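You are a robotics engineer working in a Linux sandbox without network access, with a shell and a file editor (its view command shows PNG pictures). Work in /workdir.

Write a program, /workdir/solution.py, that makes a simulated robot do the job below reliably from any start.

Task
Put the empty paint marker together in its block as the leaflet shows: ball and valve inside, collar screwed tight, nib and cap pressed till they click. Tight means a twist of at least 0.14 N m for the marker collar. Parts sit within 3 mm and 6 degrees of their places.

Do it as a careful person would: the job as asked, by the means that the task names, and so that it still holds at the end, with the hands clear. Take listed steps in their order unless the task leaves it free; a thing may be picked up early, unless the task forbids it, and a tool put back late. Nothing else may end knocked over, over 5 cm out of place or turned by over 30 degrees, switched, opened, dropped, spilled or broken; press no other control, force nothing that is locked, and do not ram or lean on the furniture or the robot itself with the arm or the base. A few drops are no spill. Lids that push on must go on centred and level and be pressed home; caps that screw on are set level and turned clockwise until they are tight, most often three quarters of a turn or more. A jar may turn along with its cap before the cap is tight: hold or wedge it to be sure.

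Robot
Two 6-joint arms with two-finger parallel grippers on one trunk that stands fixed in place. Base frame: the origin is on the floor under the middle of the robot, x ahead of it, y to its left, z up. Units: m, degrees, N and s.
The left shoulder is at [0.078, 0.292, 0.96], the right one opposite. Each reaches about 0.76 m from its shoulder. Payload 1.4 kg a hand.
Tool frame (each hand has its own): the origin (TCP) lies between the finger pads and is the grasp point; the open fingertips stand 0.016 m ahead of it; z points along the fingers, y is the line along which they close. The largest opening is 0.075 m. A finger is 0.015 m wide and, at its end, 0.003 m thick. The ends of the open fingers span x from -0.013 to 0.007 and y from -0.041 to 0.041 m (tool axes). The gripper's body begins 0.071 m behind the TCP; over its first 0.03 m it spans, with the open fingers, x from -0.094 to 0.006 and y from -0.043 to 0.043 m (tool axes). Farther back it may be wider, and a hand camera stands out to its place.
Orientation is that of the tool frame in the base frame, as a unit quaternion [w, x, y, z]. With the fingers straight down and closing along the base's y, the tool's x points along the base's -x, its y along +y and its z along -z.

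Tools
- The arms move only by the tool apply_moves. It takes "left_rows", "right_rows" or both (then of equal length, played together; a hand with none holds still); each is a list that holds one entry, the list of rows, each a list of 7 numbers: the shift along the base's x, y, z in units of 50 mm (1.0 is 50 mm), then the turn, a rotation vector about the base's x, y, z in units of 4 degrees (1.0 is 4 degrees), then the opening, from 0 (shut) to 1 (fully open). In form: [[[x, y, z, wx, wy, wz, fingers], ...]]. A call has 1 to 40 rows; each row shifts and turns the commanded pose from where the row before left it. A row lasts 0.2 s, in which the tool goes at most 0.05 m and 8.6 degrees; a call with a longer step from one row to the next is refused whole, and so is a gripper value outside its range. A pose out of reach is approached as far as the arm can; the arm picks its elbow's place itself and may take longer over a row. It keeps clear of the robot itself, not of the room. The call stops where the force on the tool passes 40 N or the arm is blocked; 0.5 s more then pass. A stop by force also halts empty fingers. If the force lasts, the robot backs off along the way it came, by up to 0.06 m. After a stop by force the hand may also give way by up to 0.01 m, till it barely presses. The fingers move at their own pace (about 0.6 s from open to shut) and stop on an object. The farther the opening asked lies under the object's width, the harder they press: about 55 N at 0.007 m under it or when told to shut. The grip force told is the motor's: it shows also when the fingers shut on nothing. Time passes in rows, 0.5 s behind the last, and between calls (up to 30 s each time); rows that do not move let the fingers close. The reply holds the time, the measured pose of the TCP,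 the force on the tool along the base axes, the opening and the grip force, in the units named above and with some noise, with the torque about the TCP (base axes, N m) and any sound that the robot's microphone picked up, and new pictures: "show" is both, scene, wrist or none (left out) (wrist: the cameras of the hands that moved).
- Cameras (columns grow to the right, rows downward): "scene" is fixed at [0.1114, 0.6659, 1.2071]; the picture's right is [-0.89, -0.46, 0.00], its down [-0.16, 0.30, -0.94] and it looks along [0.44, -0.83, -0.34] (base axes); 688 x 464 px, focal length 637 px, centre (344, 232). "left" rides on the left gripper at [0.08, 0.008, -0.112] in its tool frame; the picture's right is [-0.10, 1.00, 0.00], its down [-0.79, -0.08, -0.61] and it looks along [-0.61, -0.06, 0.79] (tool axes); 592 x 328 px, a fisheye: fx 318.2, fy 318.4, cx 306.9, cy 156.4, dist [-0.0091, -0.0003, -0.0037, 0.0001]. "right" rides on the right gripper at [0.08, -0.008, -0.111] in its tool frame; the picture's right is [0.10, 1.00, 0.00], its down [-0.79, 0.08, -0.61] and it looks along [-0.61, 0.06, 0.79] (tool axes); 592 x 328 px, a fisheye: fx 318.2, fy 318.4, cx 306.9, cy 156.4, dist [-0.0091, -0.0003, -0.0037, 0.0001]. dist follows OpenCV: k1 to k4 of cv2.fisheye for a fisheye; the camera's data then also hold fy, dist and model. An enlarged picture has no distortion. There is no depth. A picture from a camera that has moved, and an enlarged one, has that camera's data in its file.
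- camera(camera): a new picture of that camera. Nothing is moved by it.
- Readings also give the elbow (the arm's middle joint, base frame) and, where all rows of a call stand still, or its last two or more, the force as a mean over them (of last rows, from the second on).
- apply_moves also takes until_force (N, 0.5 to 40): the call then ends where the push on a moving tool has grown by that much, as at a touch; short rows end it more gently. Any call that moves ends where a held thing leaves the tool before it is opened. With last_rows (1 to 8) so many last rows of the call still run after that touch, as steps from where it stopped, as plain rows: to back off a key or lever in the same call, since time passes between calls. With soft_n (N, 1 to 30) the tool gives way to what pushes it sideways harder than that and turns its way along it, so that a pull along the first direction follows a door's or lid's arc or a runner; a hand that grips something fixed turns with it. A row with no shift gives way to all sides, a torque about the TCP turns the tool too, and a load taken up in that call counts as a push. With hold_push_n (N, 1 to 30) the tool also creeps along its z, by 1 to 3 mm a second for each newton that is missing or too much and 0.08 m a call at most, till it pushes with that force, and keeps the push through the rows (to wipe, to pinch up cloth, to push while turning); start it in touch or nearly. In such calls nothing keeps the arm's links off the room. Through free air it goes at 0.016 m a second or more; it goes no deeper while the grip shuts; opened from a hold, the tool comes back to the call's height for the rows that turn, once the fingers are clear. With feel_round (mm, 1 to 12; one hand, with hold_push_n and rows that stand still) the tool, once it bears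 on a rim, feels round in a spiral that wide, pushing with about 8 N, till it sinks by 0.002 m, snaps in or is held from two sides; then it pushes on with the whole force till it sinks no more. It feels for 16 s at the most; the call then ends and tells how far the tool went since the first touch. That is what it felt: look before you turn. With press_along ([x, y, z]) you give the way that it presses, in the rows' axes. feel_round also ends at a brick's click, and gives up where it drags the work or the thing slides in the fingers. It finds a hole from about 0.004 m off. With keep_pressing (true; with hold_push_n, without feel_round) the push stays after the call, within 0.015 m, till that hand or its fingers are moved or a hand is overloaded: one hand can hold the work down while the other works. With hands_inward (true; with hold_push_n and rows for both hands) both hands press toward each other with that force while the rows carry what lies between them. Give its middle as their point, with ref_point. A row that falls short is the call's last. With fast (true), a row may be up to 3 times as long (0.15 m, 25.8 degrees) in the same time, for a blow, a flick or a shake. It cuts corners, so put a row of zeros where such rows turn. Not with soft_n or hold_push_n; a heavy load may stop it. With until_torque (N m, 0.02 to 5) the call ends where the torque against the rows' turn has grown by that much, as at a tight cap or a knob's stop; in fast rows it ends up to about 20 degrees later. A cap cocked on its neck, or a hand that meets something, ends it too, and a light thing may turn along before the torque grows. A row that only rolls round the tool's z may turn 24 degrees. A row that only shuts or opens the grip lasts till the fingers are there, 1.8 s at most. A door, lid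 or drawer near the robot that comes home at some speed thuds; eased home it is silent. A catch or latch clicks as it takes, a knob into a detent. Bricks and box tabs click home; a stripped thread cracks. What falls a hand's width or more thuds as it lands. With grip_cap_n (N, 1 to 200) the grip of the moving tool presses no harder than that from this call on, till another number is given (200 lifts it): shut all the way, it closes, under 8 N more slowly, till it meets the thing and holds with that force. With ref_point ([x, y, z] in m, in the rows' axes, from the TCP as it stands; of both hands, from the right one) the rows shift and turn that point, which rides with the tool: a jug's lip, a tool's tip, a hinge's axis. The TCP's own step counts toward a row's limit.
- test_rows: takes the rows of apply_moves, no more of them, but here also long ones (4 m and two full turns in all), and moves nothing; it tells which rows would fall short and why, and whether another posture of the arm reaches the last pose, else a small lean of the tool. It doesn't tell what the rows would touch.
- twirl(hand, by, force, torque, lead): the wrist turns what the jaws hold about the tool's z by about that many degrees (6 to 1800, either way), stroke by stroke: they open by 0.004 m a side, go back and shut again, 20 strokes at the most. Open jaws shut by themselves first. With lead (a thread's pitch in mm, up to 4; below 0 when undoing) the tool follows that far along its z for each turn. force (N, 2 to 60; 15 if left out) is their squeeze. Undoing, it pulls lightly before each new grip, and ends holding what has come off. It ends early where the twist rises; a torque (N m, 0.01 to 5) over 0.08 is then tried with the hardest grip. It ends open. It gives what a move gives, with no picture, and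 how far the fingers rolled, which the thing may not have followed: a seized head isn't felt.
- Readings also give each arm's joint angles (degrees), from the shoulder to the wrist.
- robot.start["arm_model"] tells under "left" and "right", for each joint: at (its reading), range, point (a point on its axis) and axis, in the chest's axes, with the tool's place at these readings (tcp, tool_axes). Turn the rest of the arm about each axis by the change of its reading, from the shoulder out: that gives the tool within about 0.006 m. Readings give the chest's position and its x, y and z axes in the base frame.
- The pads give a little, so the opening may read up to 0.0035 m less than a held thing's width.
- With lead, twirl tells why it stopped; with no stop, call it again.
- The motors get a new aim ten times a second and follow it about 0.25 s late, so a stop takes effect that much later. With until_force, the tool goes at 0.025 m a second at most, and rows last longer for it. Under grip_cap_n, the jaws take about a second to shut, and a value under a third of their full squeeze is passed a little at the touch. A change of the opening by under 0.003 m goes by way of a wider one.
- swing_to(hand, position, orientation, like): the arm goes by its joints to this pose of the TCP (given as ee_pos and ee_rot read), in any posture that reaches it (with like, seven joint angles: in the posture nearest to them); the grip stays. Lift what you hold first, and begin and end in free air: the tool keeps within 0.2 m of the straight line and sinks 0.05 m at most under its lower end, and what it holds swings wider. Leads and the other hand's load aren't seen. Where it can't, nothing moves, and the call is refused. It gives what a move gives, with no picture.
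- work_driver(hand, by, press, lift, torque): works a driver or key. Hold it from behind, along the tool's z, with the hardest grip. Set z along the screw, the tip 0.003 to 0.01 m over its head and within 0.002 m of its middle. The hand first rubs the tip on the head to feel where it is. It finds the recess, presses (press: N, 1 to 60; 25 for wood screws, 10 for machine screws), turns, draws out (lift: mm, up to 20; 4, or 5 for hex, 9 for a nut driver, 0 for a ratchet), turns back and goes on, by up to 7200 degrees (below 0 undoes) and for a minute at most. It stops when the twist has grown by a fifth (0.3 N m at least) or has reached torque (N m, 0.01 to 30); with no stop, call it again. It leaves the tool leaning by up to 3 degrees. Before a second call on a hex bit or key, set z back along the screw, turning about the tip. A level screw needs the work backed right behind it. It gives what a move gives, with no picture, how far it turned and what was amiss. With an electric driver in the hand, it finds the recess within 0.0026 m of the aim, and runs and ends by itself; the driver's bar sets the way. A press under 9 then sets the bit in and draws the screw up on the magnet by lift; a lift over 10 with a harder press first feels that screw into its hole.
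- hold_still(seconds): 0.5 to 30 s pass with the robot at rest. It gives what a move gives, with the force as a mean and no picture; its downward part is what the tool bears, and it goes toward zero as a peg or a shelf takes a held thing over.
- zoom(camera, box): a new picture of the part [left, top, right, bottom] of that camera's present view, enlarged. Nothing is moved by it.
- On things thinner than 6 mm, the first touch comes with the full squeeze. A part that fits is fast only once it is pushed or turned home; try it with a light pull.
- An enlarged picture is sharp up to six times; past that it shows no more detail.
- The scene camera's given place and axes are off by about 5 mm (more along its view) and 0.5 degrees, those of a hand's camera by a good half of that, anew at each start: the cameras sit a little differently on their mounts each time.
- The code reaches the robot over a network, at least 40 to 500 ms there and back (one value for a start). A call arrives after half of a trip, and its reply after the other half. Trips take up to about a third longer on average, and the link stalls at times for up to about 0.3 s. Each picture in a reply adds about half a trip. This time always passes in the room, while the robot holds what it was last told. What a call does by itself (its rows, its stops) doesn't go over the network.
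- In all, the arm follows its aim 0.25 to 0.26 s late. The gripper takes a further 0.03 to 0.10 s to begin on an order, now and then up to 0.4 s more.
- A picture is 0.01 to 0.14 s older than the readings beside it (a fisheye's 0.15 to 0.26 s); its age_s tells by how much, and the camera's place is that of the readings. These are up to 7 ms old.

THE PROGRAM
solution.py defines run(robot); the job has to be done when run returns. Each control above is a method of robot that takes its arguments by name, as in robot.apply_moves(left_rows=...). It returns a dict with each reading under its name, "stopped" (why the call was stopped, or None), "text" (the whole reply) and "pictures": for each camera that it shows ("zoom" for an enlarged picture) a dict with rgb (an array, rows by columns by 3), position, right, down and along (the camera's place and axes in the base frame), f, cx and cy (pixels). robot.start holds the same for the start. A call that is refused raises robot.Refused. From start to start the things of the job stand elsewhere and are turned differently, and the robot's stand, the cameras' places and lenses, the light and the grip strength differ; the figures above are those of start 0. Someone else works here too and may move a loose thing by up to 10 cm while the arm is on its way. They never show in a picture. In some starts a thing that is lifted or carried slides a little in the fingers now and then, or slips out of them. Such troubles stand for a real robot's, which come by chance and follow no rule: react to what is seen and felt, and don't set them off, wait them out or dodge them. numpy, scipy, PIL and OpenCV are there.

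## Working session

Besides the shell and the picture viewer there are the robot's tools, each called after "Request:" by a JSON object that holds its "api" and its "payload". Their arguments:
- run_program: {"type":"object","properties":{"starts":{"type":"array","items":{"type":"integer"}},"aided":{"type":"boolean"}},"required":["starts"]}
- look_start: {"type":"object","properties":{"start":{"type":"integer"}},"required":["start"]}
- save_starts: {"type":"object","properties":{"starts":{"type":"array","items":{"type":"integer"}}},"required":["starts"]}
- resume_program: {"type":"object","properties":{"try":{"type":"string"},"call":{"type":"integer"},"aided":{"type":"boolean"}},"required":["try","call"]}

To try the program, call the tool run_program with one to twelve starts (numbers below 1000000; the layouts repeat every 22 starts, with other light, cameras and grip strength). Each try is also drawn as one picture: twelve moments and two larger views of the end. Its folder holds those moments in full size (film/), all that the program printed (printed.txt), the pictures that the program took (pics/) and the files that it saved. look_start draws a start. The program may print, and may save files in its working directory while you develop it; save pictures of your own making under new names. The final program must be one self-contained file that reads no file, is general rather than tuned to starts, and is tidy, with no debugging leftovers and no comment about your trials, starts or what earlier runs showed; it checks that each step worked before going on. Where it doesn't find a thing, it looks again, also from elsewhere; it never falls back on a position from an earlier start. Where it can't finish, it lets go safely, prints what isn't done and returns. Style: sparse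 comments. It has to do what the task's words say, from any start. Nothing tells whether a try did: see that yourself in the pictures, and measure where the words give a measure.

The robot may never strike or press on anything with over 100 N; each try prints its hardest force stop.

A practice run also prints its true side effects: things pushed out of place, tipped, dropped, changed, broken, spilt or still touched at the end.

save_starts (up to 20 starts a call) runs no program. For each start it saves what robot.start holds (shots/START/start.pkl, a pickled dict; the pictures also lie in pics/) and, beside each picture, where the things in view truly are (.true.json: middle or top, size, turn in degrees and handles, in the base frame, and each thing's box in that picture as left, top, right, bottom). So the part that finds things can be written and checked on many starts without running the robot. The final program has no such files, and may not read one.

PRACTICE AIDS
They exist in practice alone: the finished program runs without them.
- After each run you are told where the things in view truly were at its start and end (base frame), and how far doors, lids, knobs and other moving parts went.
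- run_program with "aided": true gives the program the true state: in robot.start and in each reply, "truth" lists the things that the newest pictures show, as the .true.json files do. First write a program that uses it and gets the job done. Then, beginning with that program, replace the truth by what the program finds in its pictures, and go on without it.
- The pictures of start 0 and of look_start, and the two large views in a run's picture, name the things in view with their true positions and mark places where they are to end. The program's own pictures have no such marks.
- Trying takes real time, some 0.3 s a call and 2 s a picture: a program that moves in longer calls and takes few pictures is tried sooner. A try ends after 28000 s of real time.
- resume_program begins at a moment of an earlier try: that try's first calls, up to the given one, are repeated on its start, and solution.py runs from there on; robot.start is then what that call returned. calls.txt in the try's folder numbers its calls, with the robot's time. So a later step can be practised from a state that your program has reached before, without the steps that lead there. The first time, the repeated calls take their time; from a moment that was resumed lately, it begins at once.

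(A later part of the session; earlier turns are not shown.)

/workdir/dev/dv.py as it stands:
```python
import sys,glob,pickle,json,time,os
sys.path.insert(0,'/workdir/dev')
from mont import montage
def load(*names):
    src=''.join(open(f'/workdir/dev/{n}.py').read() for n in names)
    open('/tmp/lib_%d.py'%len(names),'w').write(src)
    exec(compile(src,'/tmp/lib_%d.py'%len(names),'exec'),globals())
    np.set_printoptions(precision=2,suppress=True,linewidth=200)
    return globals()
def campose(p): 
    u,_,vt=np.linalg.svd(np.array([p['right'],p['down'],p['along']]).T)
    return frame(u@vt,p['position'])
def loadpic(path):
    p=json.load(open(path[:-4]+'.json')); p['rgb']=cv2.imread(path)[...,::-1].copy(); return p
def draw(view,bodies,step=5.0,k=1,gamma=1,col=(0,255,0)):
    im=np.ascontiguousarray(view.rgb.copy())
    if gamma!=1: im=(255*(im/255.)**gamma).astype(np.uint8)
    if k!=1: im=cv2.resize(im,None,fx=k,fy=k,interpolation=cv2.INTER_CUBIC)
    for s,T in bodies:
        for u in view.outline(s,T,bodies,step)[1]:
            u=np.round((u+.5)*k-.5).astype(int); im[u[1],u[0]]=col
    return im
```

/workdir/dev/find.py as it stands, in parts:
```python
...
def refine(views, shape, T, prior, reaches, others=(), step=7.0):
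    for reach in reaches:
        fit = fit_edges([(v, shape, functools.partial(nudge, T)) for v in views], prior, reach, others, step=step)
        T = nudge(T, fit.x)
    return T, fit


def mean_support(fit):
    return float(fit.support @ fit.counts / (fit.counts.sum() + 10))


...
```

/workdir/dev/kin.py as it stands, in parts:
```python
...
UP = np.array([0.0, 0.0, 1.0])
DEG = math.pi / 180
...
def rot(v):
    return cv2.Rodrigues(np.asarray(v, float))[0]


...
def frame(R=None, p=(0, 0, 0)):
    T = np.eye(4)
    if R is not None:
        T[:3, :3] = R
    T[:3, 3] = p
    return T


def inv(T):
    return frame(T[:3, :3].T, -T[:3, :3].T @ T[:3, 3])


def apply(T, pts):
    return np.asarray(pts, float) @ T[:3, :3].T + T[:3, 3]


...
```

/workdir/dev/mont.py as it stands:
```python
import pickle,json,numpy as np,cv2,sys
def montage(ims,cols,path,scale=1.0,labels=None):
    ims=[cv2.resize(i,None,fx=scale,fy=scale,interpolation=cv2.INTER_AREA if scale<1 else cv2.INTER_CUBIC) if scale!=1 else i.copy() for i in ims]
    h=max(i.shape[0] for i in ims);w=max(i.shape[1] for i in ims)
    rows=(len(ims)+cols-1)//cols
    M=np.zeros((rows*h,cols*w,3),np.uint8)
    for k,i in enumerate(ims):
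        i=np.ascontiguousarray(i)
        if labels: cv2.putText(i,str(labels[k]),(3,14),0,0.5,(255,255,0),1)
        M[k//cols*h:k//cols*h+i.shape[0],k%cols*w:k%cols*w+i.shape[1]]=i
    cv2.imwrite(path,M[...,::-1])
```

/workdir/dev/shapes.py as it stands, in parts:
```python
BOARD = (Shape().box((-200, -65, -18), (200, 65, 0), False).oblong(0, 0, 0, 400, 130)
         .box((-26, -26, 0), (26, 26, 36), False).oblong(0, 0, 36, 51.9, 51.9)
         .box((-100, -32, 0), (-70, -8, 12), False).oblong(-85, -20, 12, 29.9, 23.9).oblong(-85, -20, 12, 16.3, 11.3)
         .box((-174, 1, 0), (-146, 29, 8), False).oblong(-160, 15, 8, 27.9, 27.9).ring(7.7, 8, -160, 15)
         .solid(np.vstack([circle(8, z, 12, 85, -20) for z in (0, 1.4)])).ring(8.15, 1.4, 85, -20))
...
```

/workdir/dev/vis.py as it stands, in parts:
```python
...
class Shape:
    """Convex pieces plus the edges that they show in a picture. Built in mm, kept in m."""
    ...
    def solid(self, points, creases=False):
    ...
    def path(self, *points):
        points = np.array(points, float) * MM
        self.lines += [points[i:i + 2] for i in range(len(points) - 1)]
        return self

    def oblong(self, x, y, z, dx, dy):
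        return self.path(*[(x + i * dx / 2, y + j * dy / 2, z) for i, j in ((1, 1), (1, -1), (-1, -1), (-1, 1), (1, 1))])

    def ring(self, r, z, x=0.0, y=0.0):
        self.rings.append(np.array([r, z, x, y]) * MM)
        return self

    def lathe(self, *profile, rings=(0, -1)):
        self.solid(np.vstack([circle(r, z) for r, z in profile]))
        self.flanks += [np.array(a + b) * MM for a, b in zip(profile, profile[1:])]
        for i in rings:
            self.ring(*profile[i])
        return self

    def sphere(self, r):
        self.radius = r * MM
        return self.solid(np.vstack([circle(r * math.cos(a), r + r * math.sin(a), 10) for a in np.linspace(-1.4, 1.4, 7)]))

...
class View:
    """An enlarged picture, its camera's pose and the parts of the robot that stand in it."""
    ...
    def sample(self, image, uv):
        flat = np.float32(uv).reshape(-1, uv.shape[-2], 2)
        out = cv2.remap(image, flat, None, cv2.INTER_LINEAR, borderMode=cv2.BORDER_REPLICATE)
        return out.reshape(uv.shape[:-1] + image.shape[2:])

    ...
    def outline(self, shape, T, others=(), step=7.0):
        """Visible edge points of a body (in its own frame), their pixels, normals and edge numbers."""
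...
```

View /workdir/dev/m1.png

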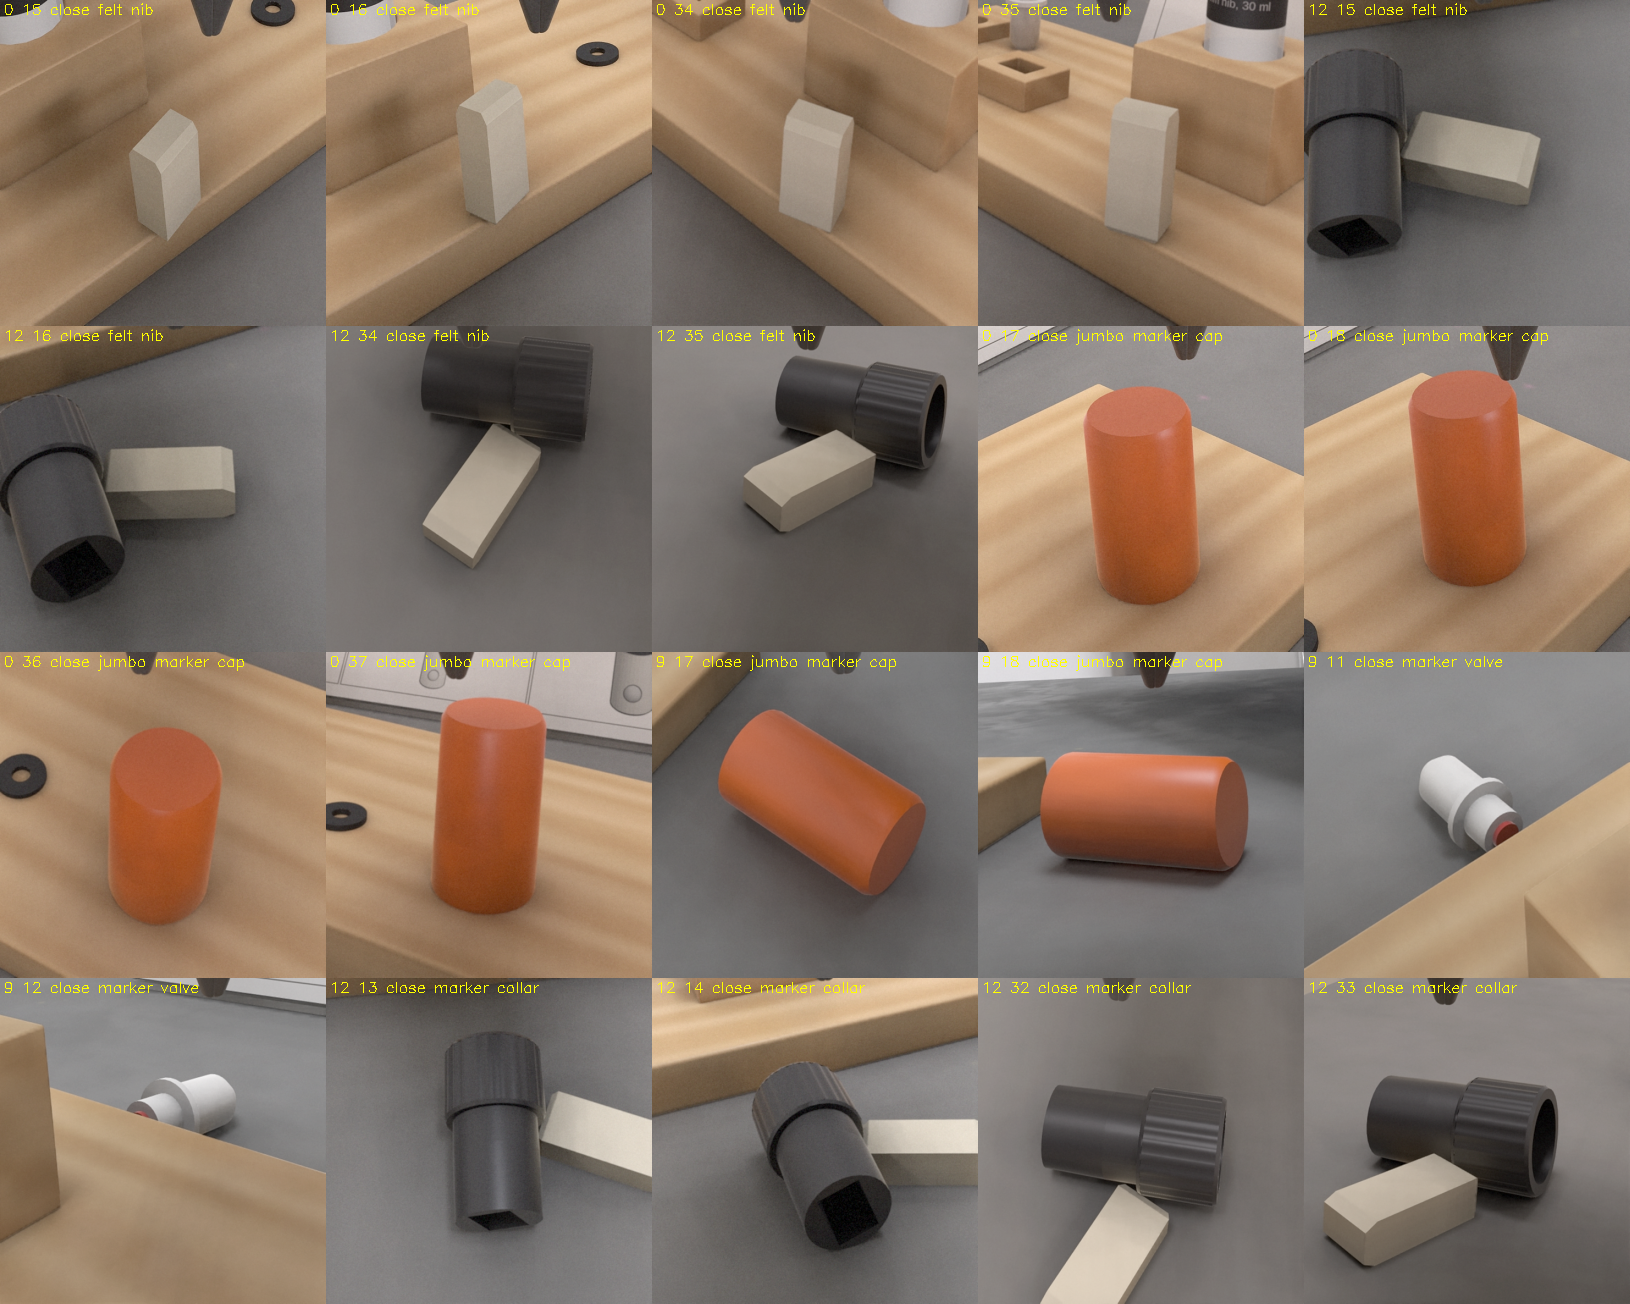

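```bash
cd /workdir && cat >> dev/dv.py <<'EOF'
def mkview(d):
    sc=[]
    for sd,T,g in d['screens']:
        s=Shape(); s.__dict__.update(sd); sc.append((s,T,g))
    v=View(d,d['pose'],sc); v.tag=d['tag']; v.d=d
    return v
EOF
cat > dev/b2.py <<'EOF'
import sys; sys.path.insert(0,'dev')
import dv
globals().update(dv.load('kin','vis','shapes','find'))
def valve(p): return (Shape().lathe((p['r0'],0),(p['r1'],p['z1']),(p['r1'],p['z2']),rings=(0,)).lathe((p['r2'],p['z2']),(p['r2'],p['z3']))
   .lathe((p['r3'],p['z3']),(p['r3'],p['z4']),rings=(1,)).lathe((p['r4'],p['z4']),(p['r4'],p['z5'])))
def collar(p): return (Shape().lathe((p['r0'],0),(p['r1'],p['z1']),(p['r1'],p['z2']),(p['r2'],p['z3']),rings=(0,2,3)).lathe((p['r3'],p['z3']),(p['r4'],p['z4'])).oblong(0,0,p['z4'],p['a'],p['b']).ring(p['ri'],0))
def cap(p): return Shape().lathe((p['r0'],0),(p['r1'],p['z1']),(p['r2'],p['z2']),(p['r3'],p['z3']))
def nib(p): return Shape().solid([(i*a,j*b,z) for a,b,z in ((p['a0'],p['b0'],0),(p['a'],p['b'],p['z1']),(p['a'],p['b'],p['z2']),(p['a3'],p['b3'],p['z3'])) for i in(-1,1) for j in (-1,1)],True)
def ball(p): return Shape().sphere(p['r'])
def barrel(p): return Shape().lathe((p['r'],36),(p['r'],p['z1']),(p['r'],p['z2']),(p['r'],p['z3']),rings=(1,2,3)).lathe((p['rn'],p['z3']),(p['rn'],p['z4']),rings=(1,)).ring(p['ri'],p['z4'])
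M=dict(valve=(valve,dict(r0=5,r1=7,z1=3,z2=20,r2=9.5,z3=22,r3=6,z4=32,r4=3.3,z5=34)),
 collar=(collar,dict(r0=12.7,r1=13.5,z1=1,z2=19.5,r2=12.7,z3=20.5,r3=11.5,r4=11,z4=45,a=16,b=11,ri=10.5)),
 cap=(cap,dict(r0=13,r1=14,z1=1,r2=14,z2=46,r3=12.7,z3=48)),
 nib=(nib,dict(a0=6.5,b0=4,a=7.5,b=5,z1=1.5,z2=30,a3=7.2,b3=3,z3=34)),ball=(ball,dict(r=5.5)),
 barrel=(barrel,dict(r=13,z1=47,z2=81,z3=90,rn=9.5,z4=104,ri=7.7)))
key=sys.argv[1]; f,P=M[key]
obs=[]
for s in (0,9,12,17):
    L=pickle.load(open(f'runs/008_start{s}/log.pkl','rb'))
    t=[t for n,t in L['TR'].items() if key in n]
    if not t: continue
    t=t[0]
    vs=[mkview(v) for i,v in enumerate(L['views']) if v['tag'].startswith('close') and key in v['tag'] and not (s==9 and i>22)]
    sh=f(P); h=t['size'][2]; others=[(BOARD,L['board'])]
    best=None
    if key=='barrel': cands=[L['board']]
    elif t['tilt']<10 or key=='ball': cands=[frame(rot((t['yaw']+k)*DEG*UP),t['X']-h/2*UP) for k in (0,90)]
    else: cands=[frame(rot(y*DEG*UP)@rot([0,t['tilt']*DEG,0])@rot(r*DEG*UP),t['X'])@frame(None,-h/2*UP) for y in range(0,360,20) for r in ((0,90) if key=='nib' else (0,45,90,135) if key=='collar' else (0,))]
    res=[]
    for T in cands:
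        T,fit=refine(vs,sh,T,[.003]*3+[.1]*3,(0.003,0.001),others,step=12); res.append((mean_support(fit),len(res),T))
    sup,_,T=max(res); print(s,sup,(apply(T,h/2*UP)-t['X'])*1000,T[:3,2])
    obs.append([vs,T,others])
def score(P):
    sh=f(P); tot=0
    for vs,T,others in obs:
        for v in vs:
            _,uv,n,ids=v.outline(sh,v.fix@T,others,5)
            if len(uv)==0: continue
            g=np.linalg.norm(v.sample(v.soft,(uv+n*.8)[None])-v.sample(v.soft,(uv-n*.8)[None]),axis=-1)[0]
            tot+=(np.log(1+g/4)-.6).sum()
    return tot
for it in range(3):
    sh=f(P)
    for o in obs:
        o[1],fit=refine(o[0],sh,o[1],[.003]*3+[.05]*3,(0.001,),o[2])
        for v in o[0]: v.fix=refine([v],sh,o[1],[.0003]*3+[.002]*3,(0.001,),o[2])[0]@inv(o[1])
    print([mean_support(refine(o[0],sh,o[1],[.003]*3+[.05]*3,(0.001,),o[2])[1]).__round__(2) for o in obs])
    for k in P:
        ds=np.array([0,-1.2,-.8,-.4,-.2,.2,.4,.8,1.2])/(1,2,5)[it]
        P[k]=round(float(max((score({**P,k:P[k]+d}),P[k]+d) for d in ds if P[k]+d>0.1)[1]),2)
    print(P)
ims=[draw(v,[(f(P),v.fix@o[1])]+o[2],7,1,0.6)[::-1,::-1][96:496,96:496] for o in obs for v in o[0]]
montage(ims,4,f'/tmp/{key}.png')
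EOF
(python dev/b2.py valve; python dev/b2.py cap;python dev/b2.py ball; python dev/b2.py barrel) > /tmp/o1 2>&1 & (python dev/b2.py collar; python dev/b2.py nib) > /tmp/o2 2>&1; wait; cat /tmp/o1 /tmp/o2
```

```text
0 0.4478982057971816 [-0.05  0.04  1.51] [-0.01 -0.    1.  ]
9 0.3772183322204091 [-0.26 -0.53  0.01] [-0.71  0.69  0.13]
12 0.44815988456082473 [-0.78  0.11  1.51] [-0.  0.  1.]
17 0.4906011145508568 [-0.18  0.02  1.44] [-0.01 -0.    1.  ]
[0.45, 0.38, 0.45, 0.49]
Traceback (most recent call last):
  File "/workdir/dev/b2.py", line 51, in <module>
    P[k]=round(float(max((score({**P,k:P[k]+d}),P[k]+d) for d in ds if P[k]+d>0.1)[1]),2)
                     ~~~^^^^^^^^^^^^^^^^^^^^^^^^^^^^^^^^^^^^^^^^^^^^^^^^^^^^^^^^^^
  File "/workdir/dev/b2.py", line 51, in <genexpr>
    P[k]=round(float(max((score({**P,k:P[k]+d}),P[k]+d) for d in ds if P[k]+d>0.1)[1]),2)
                          ~~~~~^^^^^^^^^^^^^^^^
  File "/workdir/dev/b2.py", line 35, in score
    sh=f(P); tot=0
  File "/workdir/dev/b2.py", line 4, in valve
    def valve(p): return (Shape().lathe((p['r0'],0),(p['r1'],p['z1']),(p['r1'],p['z2']),rings=(0,)).lathe((p['r2'],p['z2']),(p['r2'],p['z3']))
                          ~~~~~~~~~~~~~~~~~~~~~~~~~~~~~~~~~~~~~~~~~~~~~~~~~~~~~~~~~~~~~~~~~~~~~~~~~~~~~~~^^^^^^^^^^^^^^^^^^^^^^^^^^^^^^^^^^^^^
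  File "/tmp/lib_4.py", line 192, in lathe
    self.solid(np.vstack([circle(r, z) for r, z in profile]))
    ~~~~~~~~~~^^^^^^^^^^^^^^^^^^^^^^^^^^^^^^^^^^^^^^^^^^^^^^^
  File "/tmp/lib_4.py", line 166, in solid
    planes = half_spaces(points)
  File "/tmp/lib_4.py", line 144, in half_spaces
    planes = ConvexHull(points).equations
             ~~~~~~~~~~^^^^^^^^
  File "scipy/spatial/_qhull.pyx", line 2492, in scipy.spatial._qhull.ConvexHull.__init__
  File "scipy/spatial/_qhull.pyx", line 356, in scipy.spatial._qhull._Qhull.__init__
scipy.spatial._qhull.QhullError: QH6154 Qhull precision error: Initial simplex is flat (facet 1 is coplanar with the interior point)

While executing:  | qhull i Qt
Options selected for Qhull 2020.2.r 2020/08/31:
  run-id 1703703245  incidence  Qtriangulate  _pre-merge  _zero-centrum
  _max-width 0.019  Error-roundoff 2.9e-17  _one-merge 2e-16
  _near-inside 1e-15  Visible-distance 5.8e-17  U-max-coplanar 5.8e-17
  Width-outside 1.2e-16  _wide-facet 3.5e-16  _maxoutside 2.3e-16

The input to qhull appears to be less than 3 dimensional, or a
computation has overflowed.

Qhull could not construct a clearly convex simplex from points:
- p5(v4): 5.9e-19 0.0097 0.021
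- p15(v3): -1.8e-18 -0.0097 0.021
- p0(v2): 0.0097     0 0.021
- p10(v1): -0.0097 1.2e-18 0.021

The center point is coplanar with a facet, or a vertex is coplanar
with a neighboring facet.  The maximum round off error for
computing distances is 2.9e-17.  The center point, facets and distances
to the center point are as follows:

center point -4.337e-19 2.97e-19   0.0208

facet p15 p0 p10 distance=    0
facet p5 p0 p10 distance=    0
facet p5 p15 p10 distance=    0
facet p5 p15 p0 distance=    0

These points either have a maximum or minimum x-coordinate, or
they maximize the determinant for k coordinates.  Trial points
are first selected from points that maximize a coordinate.

The min and max coordinates for each dimension are:
  0:   -0.0097    0.0097  difference= 0.0194
  1:   -0.0097    0.0097  difference= 0.0194
  2:    0.0208    0.0208  difference=    0

If the input should be full dimensional, you have several options that
may determine an initial simplex:
  - use 'QJ'  to joggle the input and make it full dimensional
  - use 'QbB' to scale the points to the unit cube
  - use 'QR0' to randomly rotate the input for different maximum points
  - use 'Qs'  to search all points for the initial simplex
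  - use 'En'  to specify a maximum roundoff error less than 2.9e-17.
  - trace execution with 'T3' to see the determinant for each point.

If the input is lower dimensional:
  - use 'QJ' to joggle the input and make it full dimensional
  - use 'Qbk:0Bk:0' to delete coordinate k from the input.  You should
    pick the coordinate with the least range.  The hull will have the
    correct topology.
  - determine the flat containing the points, rotate the points
    into a coordinate plane, and delete the other coordinates.
  - add one or more points to make the input full dimensional.

0 0.48078981067939547 [ 0.2  -0.07 -0.03] [0.03 0.   1.  ]
9 0.5455597472944316 [-1.41 -1.65 -0.24] [-0.65  0.76 -0.01]
12 0.48211620890926826 [-0.54 -0.52 -0.08] [0.03 0.01 1.  ]
17 0.4690363217281506 [ 0.55 -0.1  -0.25] [0.03 0.01 1.  ]
[0.49, 0.56, 0.49, 0.46]
{'r0': 13.2, 'r1': 13.6, 'z1': 2.2, 'r2': 13.8, 'z2': 46.2, 'r3': 12.7, 'z3': 48.0}
[0.64, 0.53, 0.55, 0.6]
{'r0': 13.3, 'r1': 13.7, 'z1': 2.2, 'r2': 13.7, 'z2': 46.2, 'r3': 12.7, 'z3': 48.1}
[0.68, 0.53, 0.6, 0.63]
{'r0': 13.38, 'r1': 13.78, 'z1': 2.24, 'r2': 13.66, 'z2': 46.2, 'r3': 12.62, 'z3': 48.14}
0 0.6750320101193874 [0.02 0.05 0.73] [0. 0. 1.]
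9 0.5918873477794605 [-0.04 -0.22  0.56] [-0. -0.  1.]
12 0.6416532697115294 [0.16 0.38 0.82] [0. 0. 1.]
17 0.4592635162994376 [ 0.64 -0.58 -2.03] [ 0. -0.  1.]
[0.71, 0.65, 0.67, 0.46]
{'r': 5.5}
[0.71, 0.65, 0.67, 0.45]
{'r': 5.5}
[0.71, 0.65, 0.67, 0.46]
{'r': 5.5}
0 0.4574130285973318 [  0.     0.01 -23.66] [0. 0. 1.]
9 0.5131653348802818 [ -0.43   0.38 -24.91] [ 0.03 -0.03  1.  ]
12 0.5031335333587726 [ -0.01   0.   -24.58] [ 0. -0.  1.]
17 0.4793959689469023 [ -0.2    0.12 -23.64] [-0. -0.  1.]
[0.46, 0.52, 0.5, 0.48]
{'r': 13.0, 'z1': 46.2, 'z2': 81.0, 'z3': 89.8, 'rn': 9.5, 'z4': 104.0, 'ri': 7.7}
[0.51, 0.52, 0.54, 0.53]
{'r': 13.0, 'z1': 46.1, 'z2': 81.6, 'z3': 89.2, 'rn': 9.6, 'z4': 104.0, 'ri': 7.7}
[0.57, 0.64, 0.59, 0.59]
{'r': 13.0, 'z1': 46.02, 'z2': 81.76, 'z3': 88.96, 'rn': 9.6, 'z4': 103.96, 'ri': 7.7}
0 0.545158828744795 [ 0.06 -0.38  0.62] [ 0.01 -0.    1.  ]
9 0.5266552262896814 [-1.29  0.06  1.23] [-0.67  0.73 -0.11]
12 0.5356581234564172 [-0.96 -0.15  0.28] [-0.68  0.73 -0.06]
17 0.5000310826481819 [ 0.16 -0.02  0.82] [ 0.02 -0.02  1.  ]
[0.55, 0.53, 0.53, 0.5]
{'r0': 13.1, 'r1': 13.5, 'z1': 2.2, 'z2': 19.1, 'r2': 13.1, 'z3': 20.3, 'r3': 11.3, 'r4': 11.0, 'z4': 45.0, 'a': 16.0, 'b': 10.8, 'ri': 10.3}
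[0.61, 0.63, 0.58, 0.58]
{'r0': 13.1, 'r1': 13.5, 'z1': 2.1, 'z2': 19.1, 'r2': 13.1, 'z3': 20.2, 'r3': 11.3, 'r4': 10.9, 'z4': 45.0, 'a': 15.8, 'b': 10.8, 'ri': 10.4}
[0.64, 0.67, 0.62, 0.58]
{'r0': 13.14, 'r1': 13.5, 'z1': 2.06, 'z2': 19.02, 'r2': 13.02, 'z3': 20.16, 'r3': 11.3, 'r4': 10.86, 'z4': 45.04, 'a': 15.8, 'b': 10.8, 'ri': 10.4}
0 0.6261353070325464 [ 0.06 -0.15  0.74] [0.02 0.   1.  ]
9 0.6042456884255086 [-0.37 -1.02  0.49] [ 0.02 -0.03  1.  ]
12 0.509046907591694 [-0.49  0.09  0.74] [-0.94 -0.34  0.01]
17 0.5280155537930938 [-0.27  0.06  0.56] [0.01 0.02 1.  ]
[0.62, 0.62, 0.51, 0.53]
{'a0': 7.7, 'b0': 4.8, 'a': 7.5, 'b': 5.0, 'z1': 1.5, 'z2': 30.8, 'a3': 7.6, 'b3': 3.0, 'z3': 34.0}
[0.62, 0.52, 0.49, 0.53]
{'a0': 7.6, 'b0': 4.9, 'a': 7.5, 'b': 5.0, 'z1': 1.4, 'z2': 30.9, 'a3': 7.6, 'b3': 3.6, 'z3': 33.9}
[0.71, 0.63, 0.5, 0.6]
{'a0': 7.6, 'b0': 4.98, 'a': 7.54, 'b': 5.0, 'z1': 1.56, 'z2': 30.82, 'a3': 7.56, 'b3': 3.6, 'z3': 33.94}
```

View /tmp/nib.png

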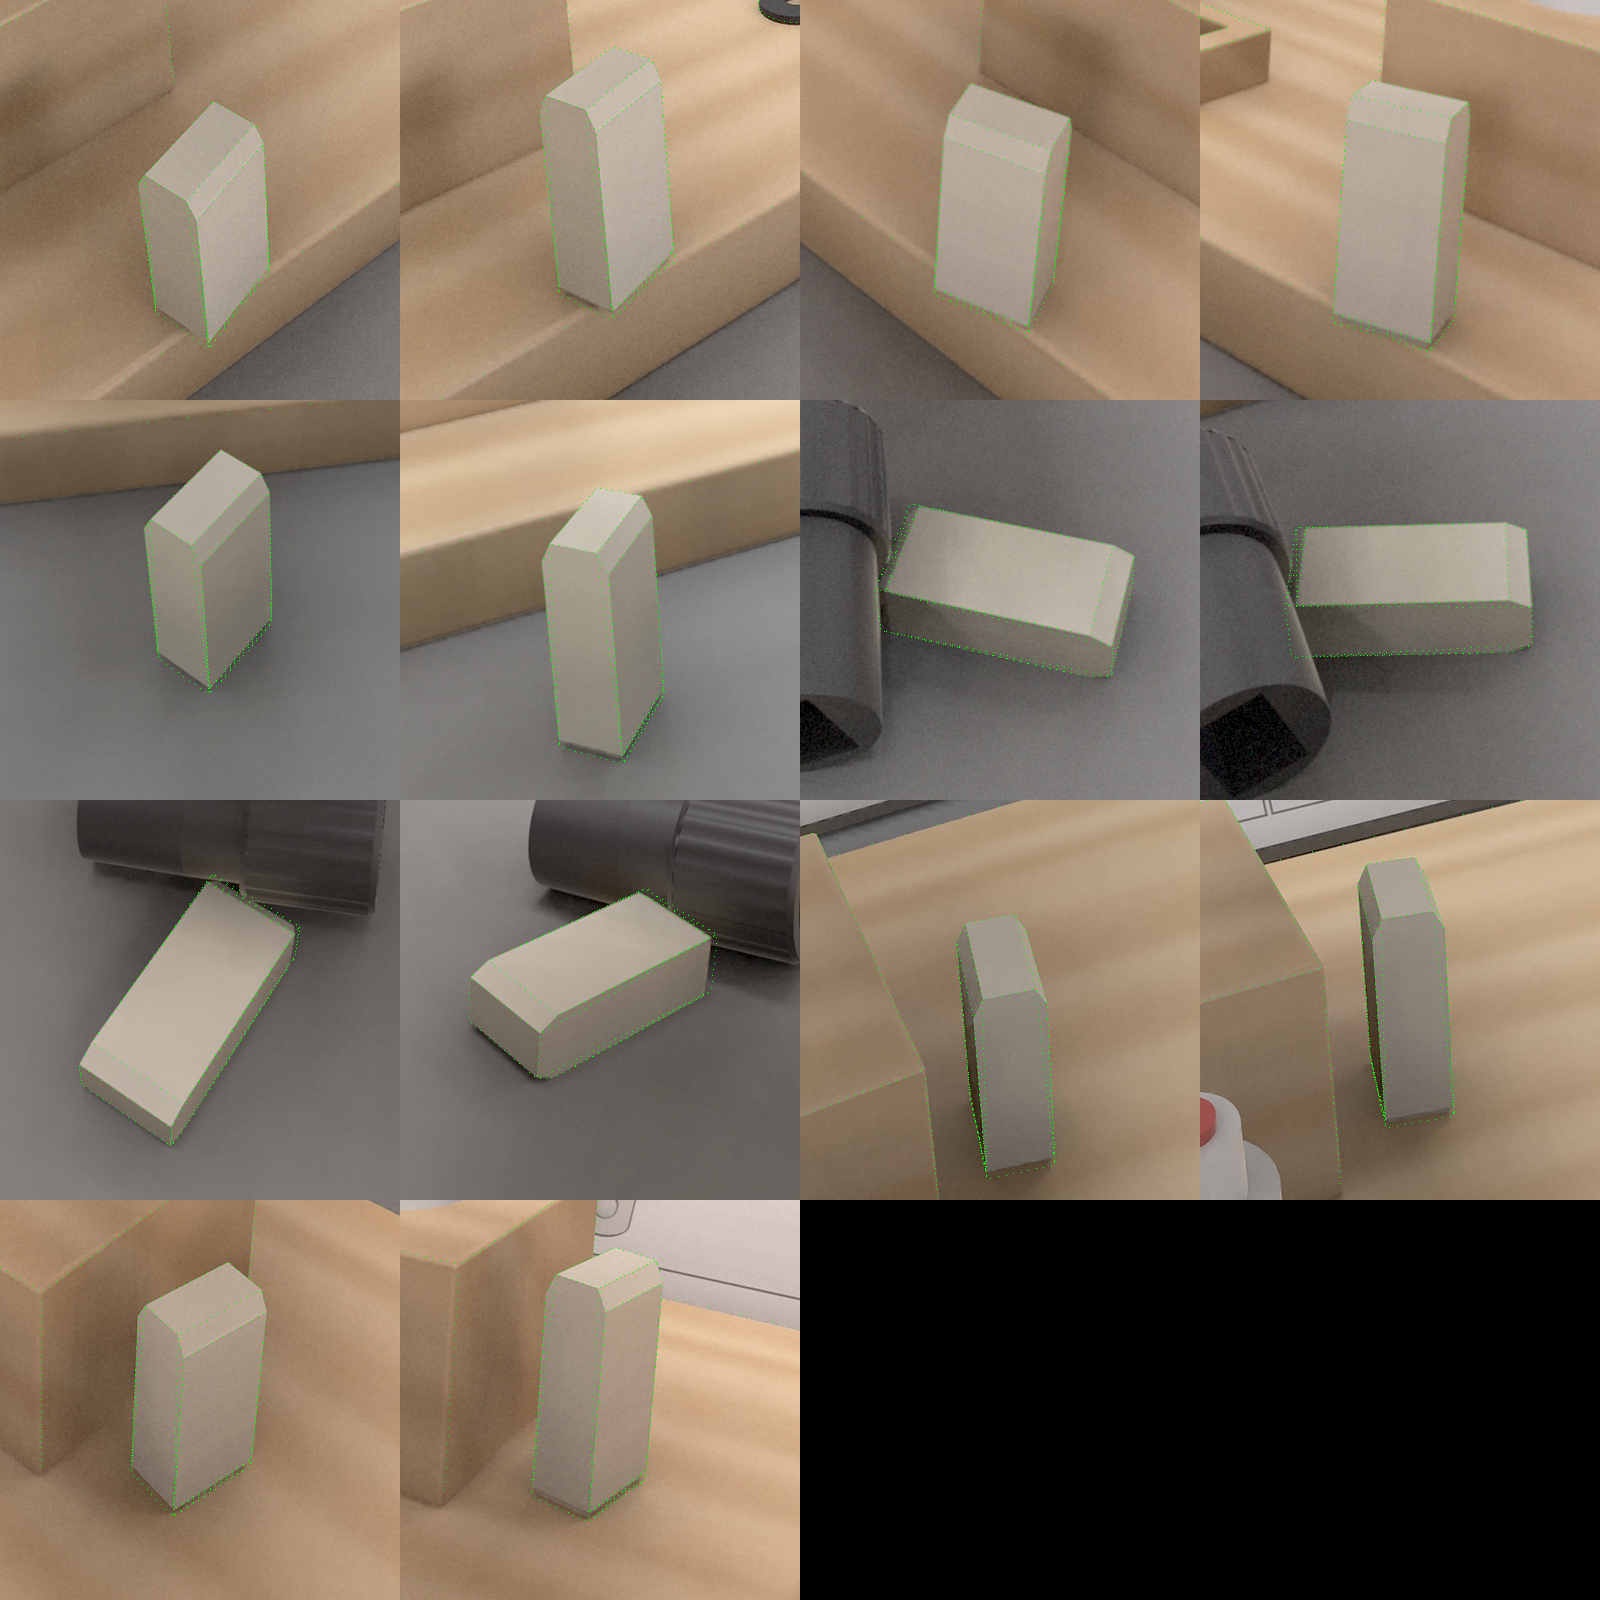

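```bash
cd /workdir && sed -i "s/dict(r0=5,r1=7,z1=3,z2=20,r2=9.5,z3=22,r3=6,z4=32,r4=3.3,z5=34)/dict(r0=5.2,r1=7.2,z1=3,z2=20.05,r2=9.5,z3=22,r3=5.6,z4=32,r4=3.3,z5=34.5)/; s/r0=13,r1=14,z1=1,r2=14,z2=46,r3=12.7,z3=48/r0=13.4,r1=13.8,z1=1.0,r2=13.75,z2=46.2,r3=12.6,z3=48/" dev/b2.py && (python dev/b2.py valve & python dev/b2.py cap > /tmp/o1; wait; cat /tmp/o1); python - <<'EOF'
import cv2,numpy as np
a=[cv2.imread(f'/tmp/{k}.png') for k in ('valve','cap','barrel','collar')]
cv2.imwrite('/workdir/dev/m1.png',np.vstack([a[0][:400],a[1][400:800],a[2][:400],a[3][400:800]]))
EOF
```

```text
0 0.4673862558614887 [-0.37  0.13  2.5 ] [ 0.01 -0.01  1.  ]
9 0.34591286089390905 [-0.32 -0.64 -0.09] [-0.71  0.69  0.14]
12 0.4797110879666625 [-1.05  0.31  2.45] [ 0.02 -0.    1.  ]
17 0.47616311275858064 [-0.14 -0.02  2.35] [ 0. -0.  1.]
[0.47, 0.36, 0.48, 0.48]
{'r0': 5.4, 'r1': 7.2, 'z1': 3.2, 'z2': 20.05, 'r2': 9.5, 'z3': 22.2, 'r3': 5.8, 'z4': 30.8, 'r4': 3.5, 'z5': 33.3}
[0.53, 0.42, 0.56, 0.55]
{'r0': 5.5, 'r1': 7.1, 'z1': 2.8, 'z2': 20.05, 'r2': 9.6, 'z3': 22.2, 'r3': 6.0, 'z4': 31.2, 'r4': 3.5, 'z5': 32.7}
[0.66, 0.53, 0.66, 0.7]
{'r0': 5.58, 'r1': 7.1, 'z1': 2.64, 'z2': 20.13, 'r2': 9.64, 'z3': 22.24, 'r3': 6.04, 'z4': 31.16, 'r4': 3.54, 'z5': 32.66}
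0 0.6986777082787566 [ 0.29 -0.18  0.29] [0.01 0.   1.  ]
9 0.529843141503285 [-1.32 -1.29 -0.  ] [-0.65  0.76 -0.02]
12 0.6339379866965655 [-0.6  -0.42  0.24] [0.01 0.   1.  ]
17 0.5736702881272581 [ 0.18 -0.05  0.21] [0.01 0.   1.  ]
[0.7, 0.55, 0.64, 0.6]
{'r0': 13.6, 'r1': 13.8, 'z1': 2.2, 'r2': 13.75, 'z2': 45.4, 'r3': 12.6, 'z3': 48.0}
[0.74, 0.56, 0.64, 0.6]
{'r0': 13.7, 'r1': 13.8, 'z1': 2.8, 'r2': 13.75, 'z2': 45.4, 'r3': 12.6, 'z3': 48.0}
[0.75, 0.56, 0.65, 0.61]
{'r0': 13.74, 'r1': 13.84, 'z1': 2.8, 'r2': 13.71, 'z2': 45.44, 'r3': 12.56, 'z3': 48.0}
```

View /workdir/dev/m1.png

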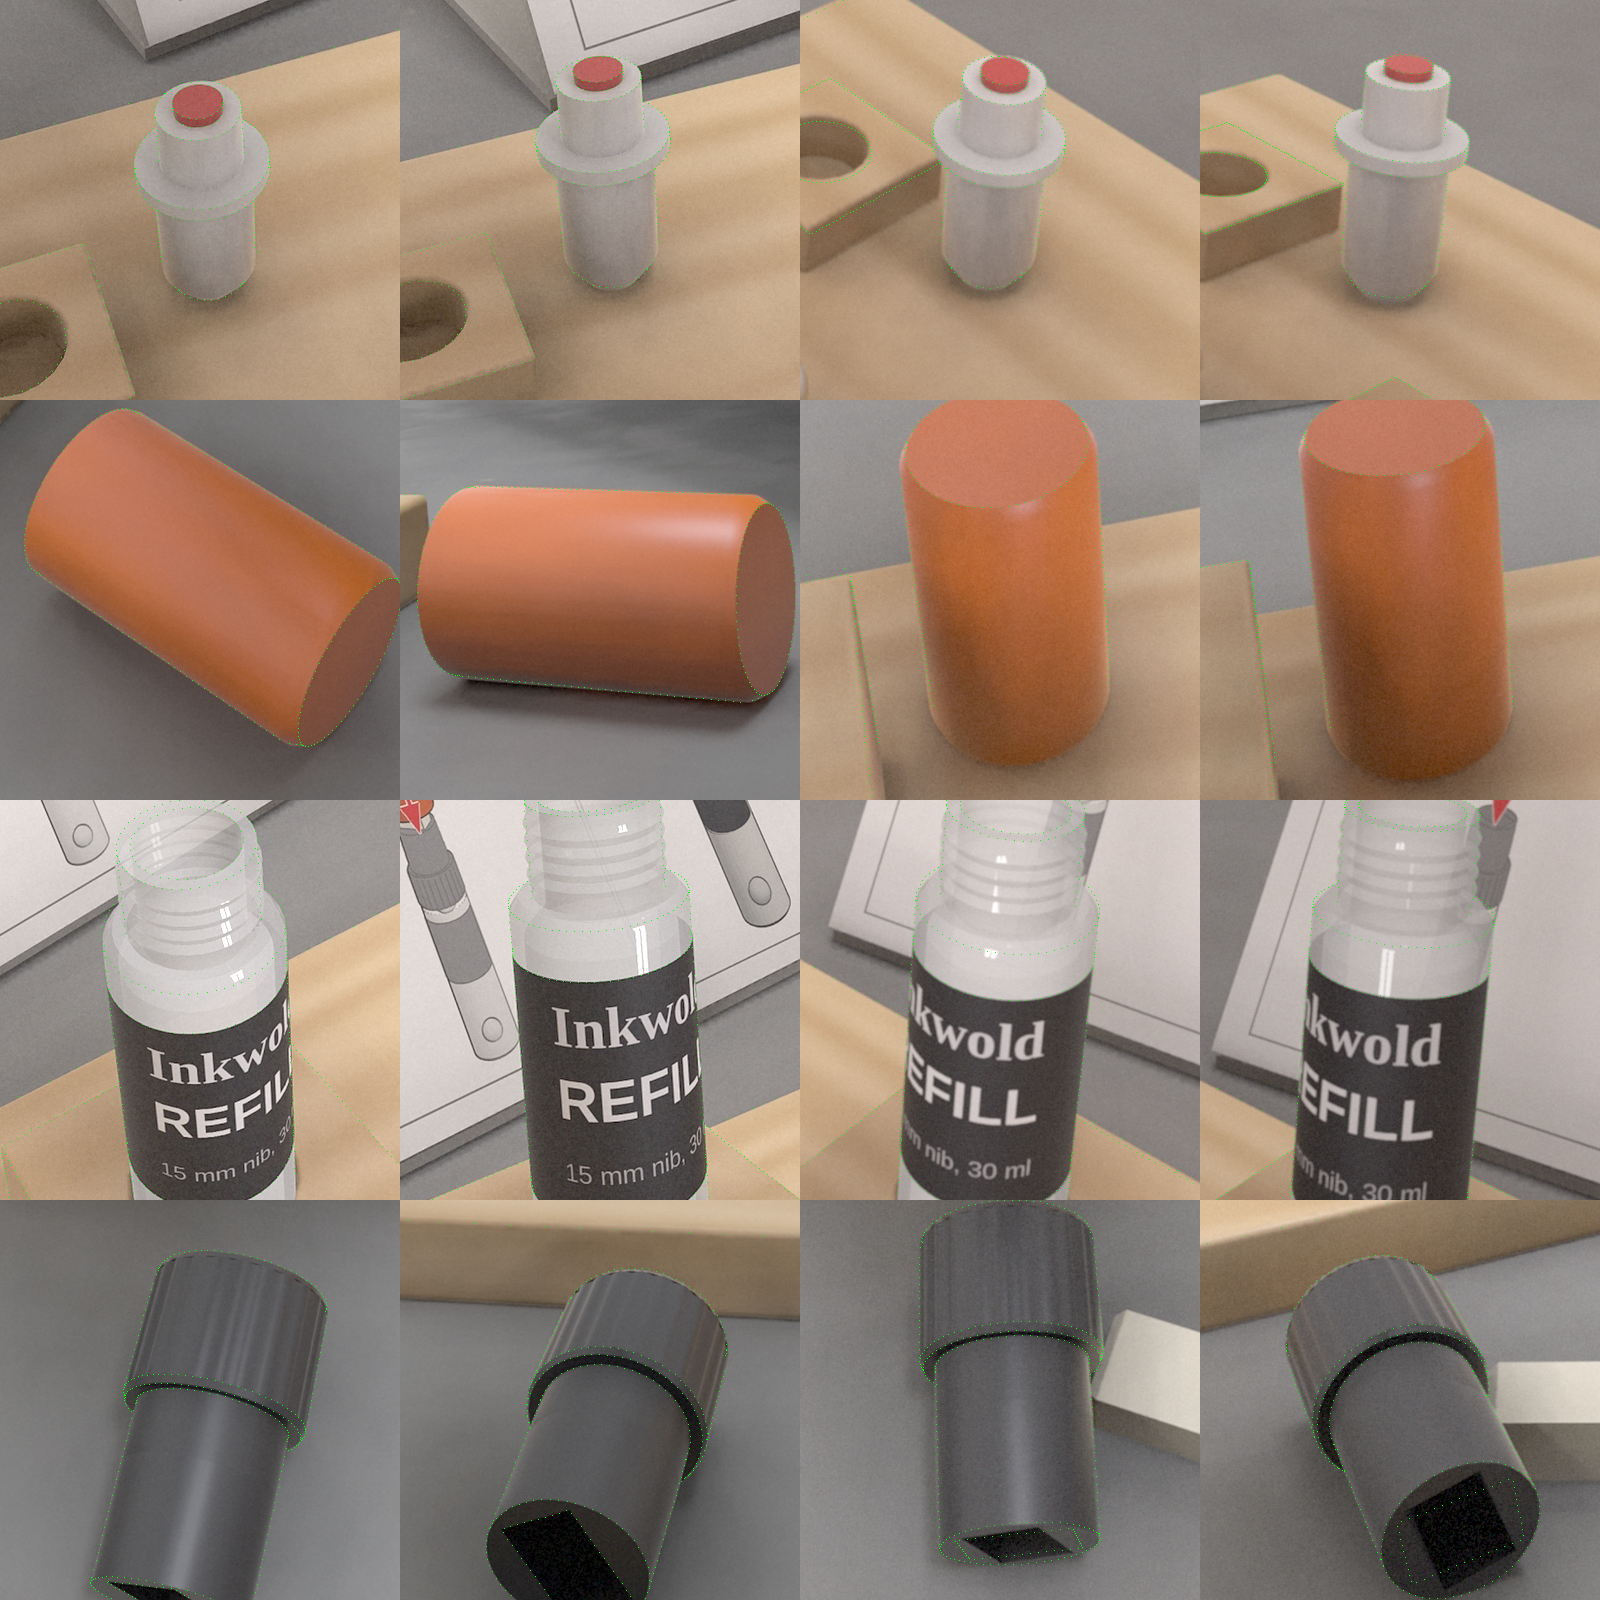

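```bash
cd /workdir && cat > dev/b3.py <<'EOF'
import sys; sys.path.insert(0,'dev')
import dv
globals().update(dv.load('kin','vis','shapes','find'))
L=pickle.load(open(f'runs/008_start0/log.pkl','rb'))
ims=[]
for v in L['views']:
    if v['tag'].startswith('fingers'):
        print(v['tag'],v['o'],v['f']); ims.append((255*(v['rgb']/255.)**0.5).astype(np.uint8))
montage(ims[:1]+ims[2:4]+ims[4:5]+ims[6:],3,'dev/m1.png')
EOF
rm dev/m1.png; python dev/b3.py; cat dev/a4.py
```

```text
fingers left [0.0747, 0.075] 662.9
fingers left [0.0548, 0.075] 662.9
fingers left [0.0297, 0.075] 662.9
fingers left [0.0095, 0.075] 662.9
fingers right [0.0, 0.075] 660.9
fingers right [0.0, 0.055] 660.9
fingers right [0.0, 0.03] 660.9
fingers right [0.0, 0.01] 660.9
import sys;sys.path.insert(0,'dev')
import functools,dv;dv.functools=functools;globals().update(dv.load('kin','vis','shapes'))
from scipy.optimize import least_squares
MO=pickle.load(open('dev/mounts.pkl','rb'))
L0=np.array([[(6,2.4,14),(6,6.3,-8)],[(6,7.3,-11),(6,21.5,-45)],[(-9,0,12),(-45,1,-26)],[(4,0,16),(-4,0,16)],[(6,.6,15.6),(6,1.4,15.6)]],float)*MM
def lines(y):
    L=L0.copy();L[:3,:,1]+=y[:6].reshape(3,2);L[3,:,1]+=y[6];L[4,:,2]+=y[7];return L
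V=[];keys=list(MO);GIV={}
for st in (5,0,13):
    s,TR,pics,logs=pickle.load(open(f'runs/007_start{st}/log.pkl','rb'))
    for p in pics:
        if p['tag']=='fingers':
            V.append((keys.index((st,p['hand'])),View(p,MO[st,p['hand']][0]),p['o']))
            GIV[st,p['hand']]=inv(Kinematics(s['arm_model'][p['hand']],np.array([0,0,.96])).fk(p['q']))@campose(p)
print([o for _,_,o in V])
def pts(x,k,o,e,side,t):
    L=lines(x[:8])[e];P=L[0]+(L[1]-L[0])*t[:,None];P[:,1]=side*(P[:,1]+o/2);return P+x[8+3*k:11+3*k]
x=np.zeros(26)
for reach in (22,12,6,3):
    C=[]
    for k,v,o in V:
        for e in range(5):
            if e in(2,3) and o<.01 or e==4 and reach>6: continue
            for side in(-1,1):
                t=np.linspace(0,1,[12,12,12,4,2][e]);uv=v.project(pts(x,k,o,e,side,t));n=np.tile(unit(uv[-1]-uv[0])[::-1]*[1,-1],(len(t),1))
                cen=v.project(np.array([-3,side*(o/2+.002)*1000,-3])*MM+x[8+3*k:11+3*k]);n*=np.sign((uv.mean(0)-cen)@n[0])
                s_=np.arange(-reach,reach+.1,.25);pr=v.sample(v.soft,uv[:,None]+n[:,None]*s_[:,None]).mean(-1);g=pr[:,4:]-pr[:,:-4];b=np.argmax(g/(np.roll(pr,8,1)[:,:-4]+10)**(2*(reach>3)),1)
                m=v.inside(uv,10)
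                C.append((k,v,o,e,side,t[m],n[m],(uv+n*s_[2:-2][b][:,None])[m]))
    r=least_squares(lambda x:np.concatenate([((v.project(pts(x,k,o,e,side,t))-m)*n).sum(1) for k,v,o,e,side,t,n,m in C]+[x[:7]/.002,x[7:8]/.0001]),x,loss='cauchy',f_scale=max(.5,reach/6),x_scale=1e-3);x=r.x
    print(reach,np.median(abs(r.fun)))
print(lines(x[:8]).reshape(5,6)*1000)
for k,key in enumerate(keys): print(key,'vs handeye',x[8+3*k:11+3*k]*1000,'cam vs given',(MO[key][0][:3,3]-x[8+3*k:11+3*k]-GIV[key][:3,3])@GIV[key][:3,:3]*1000)
```

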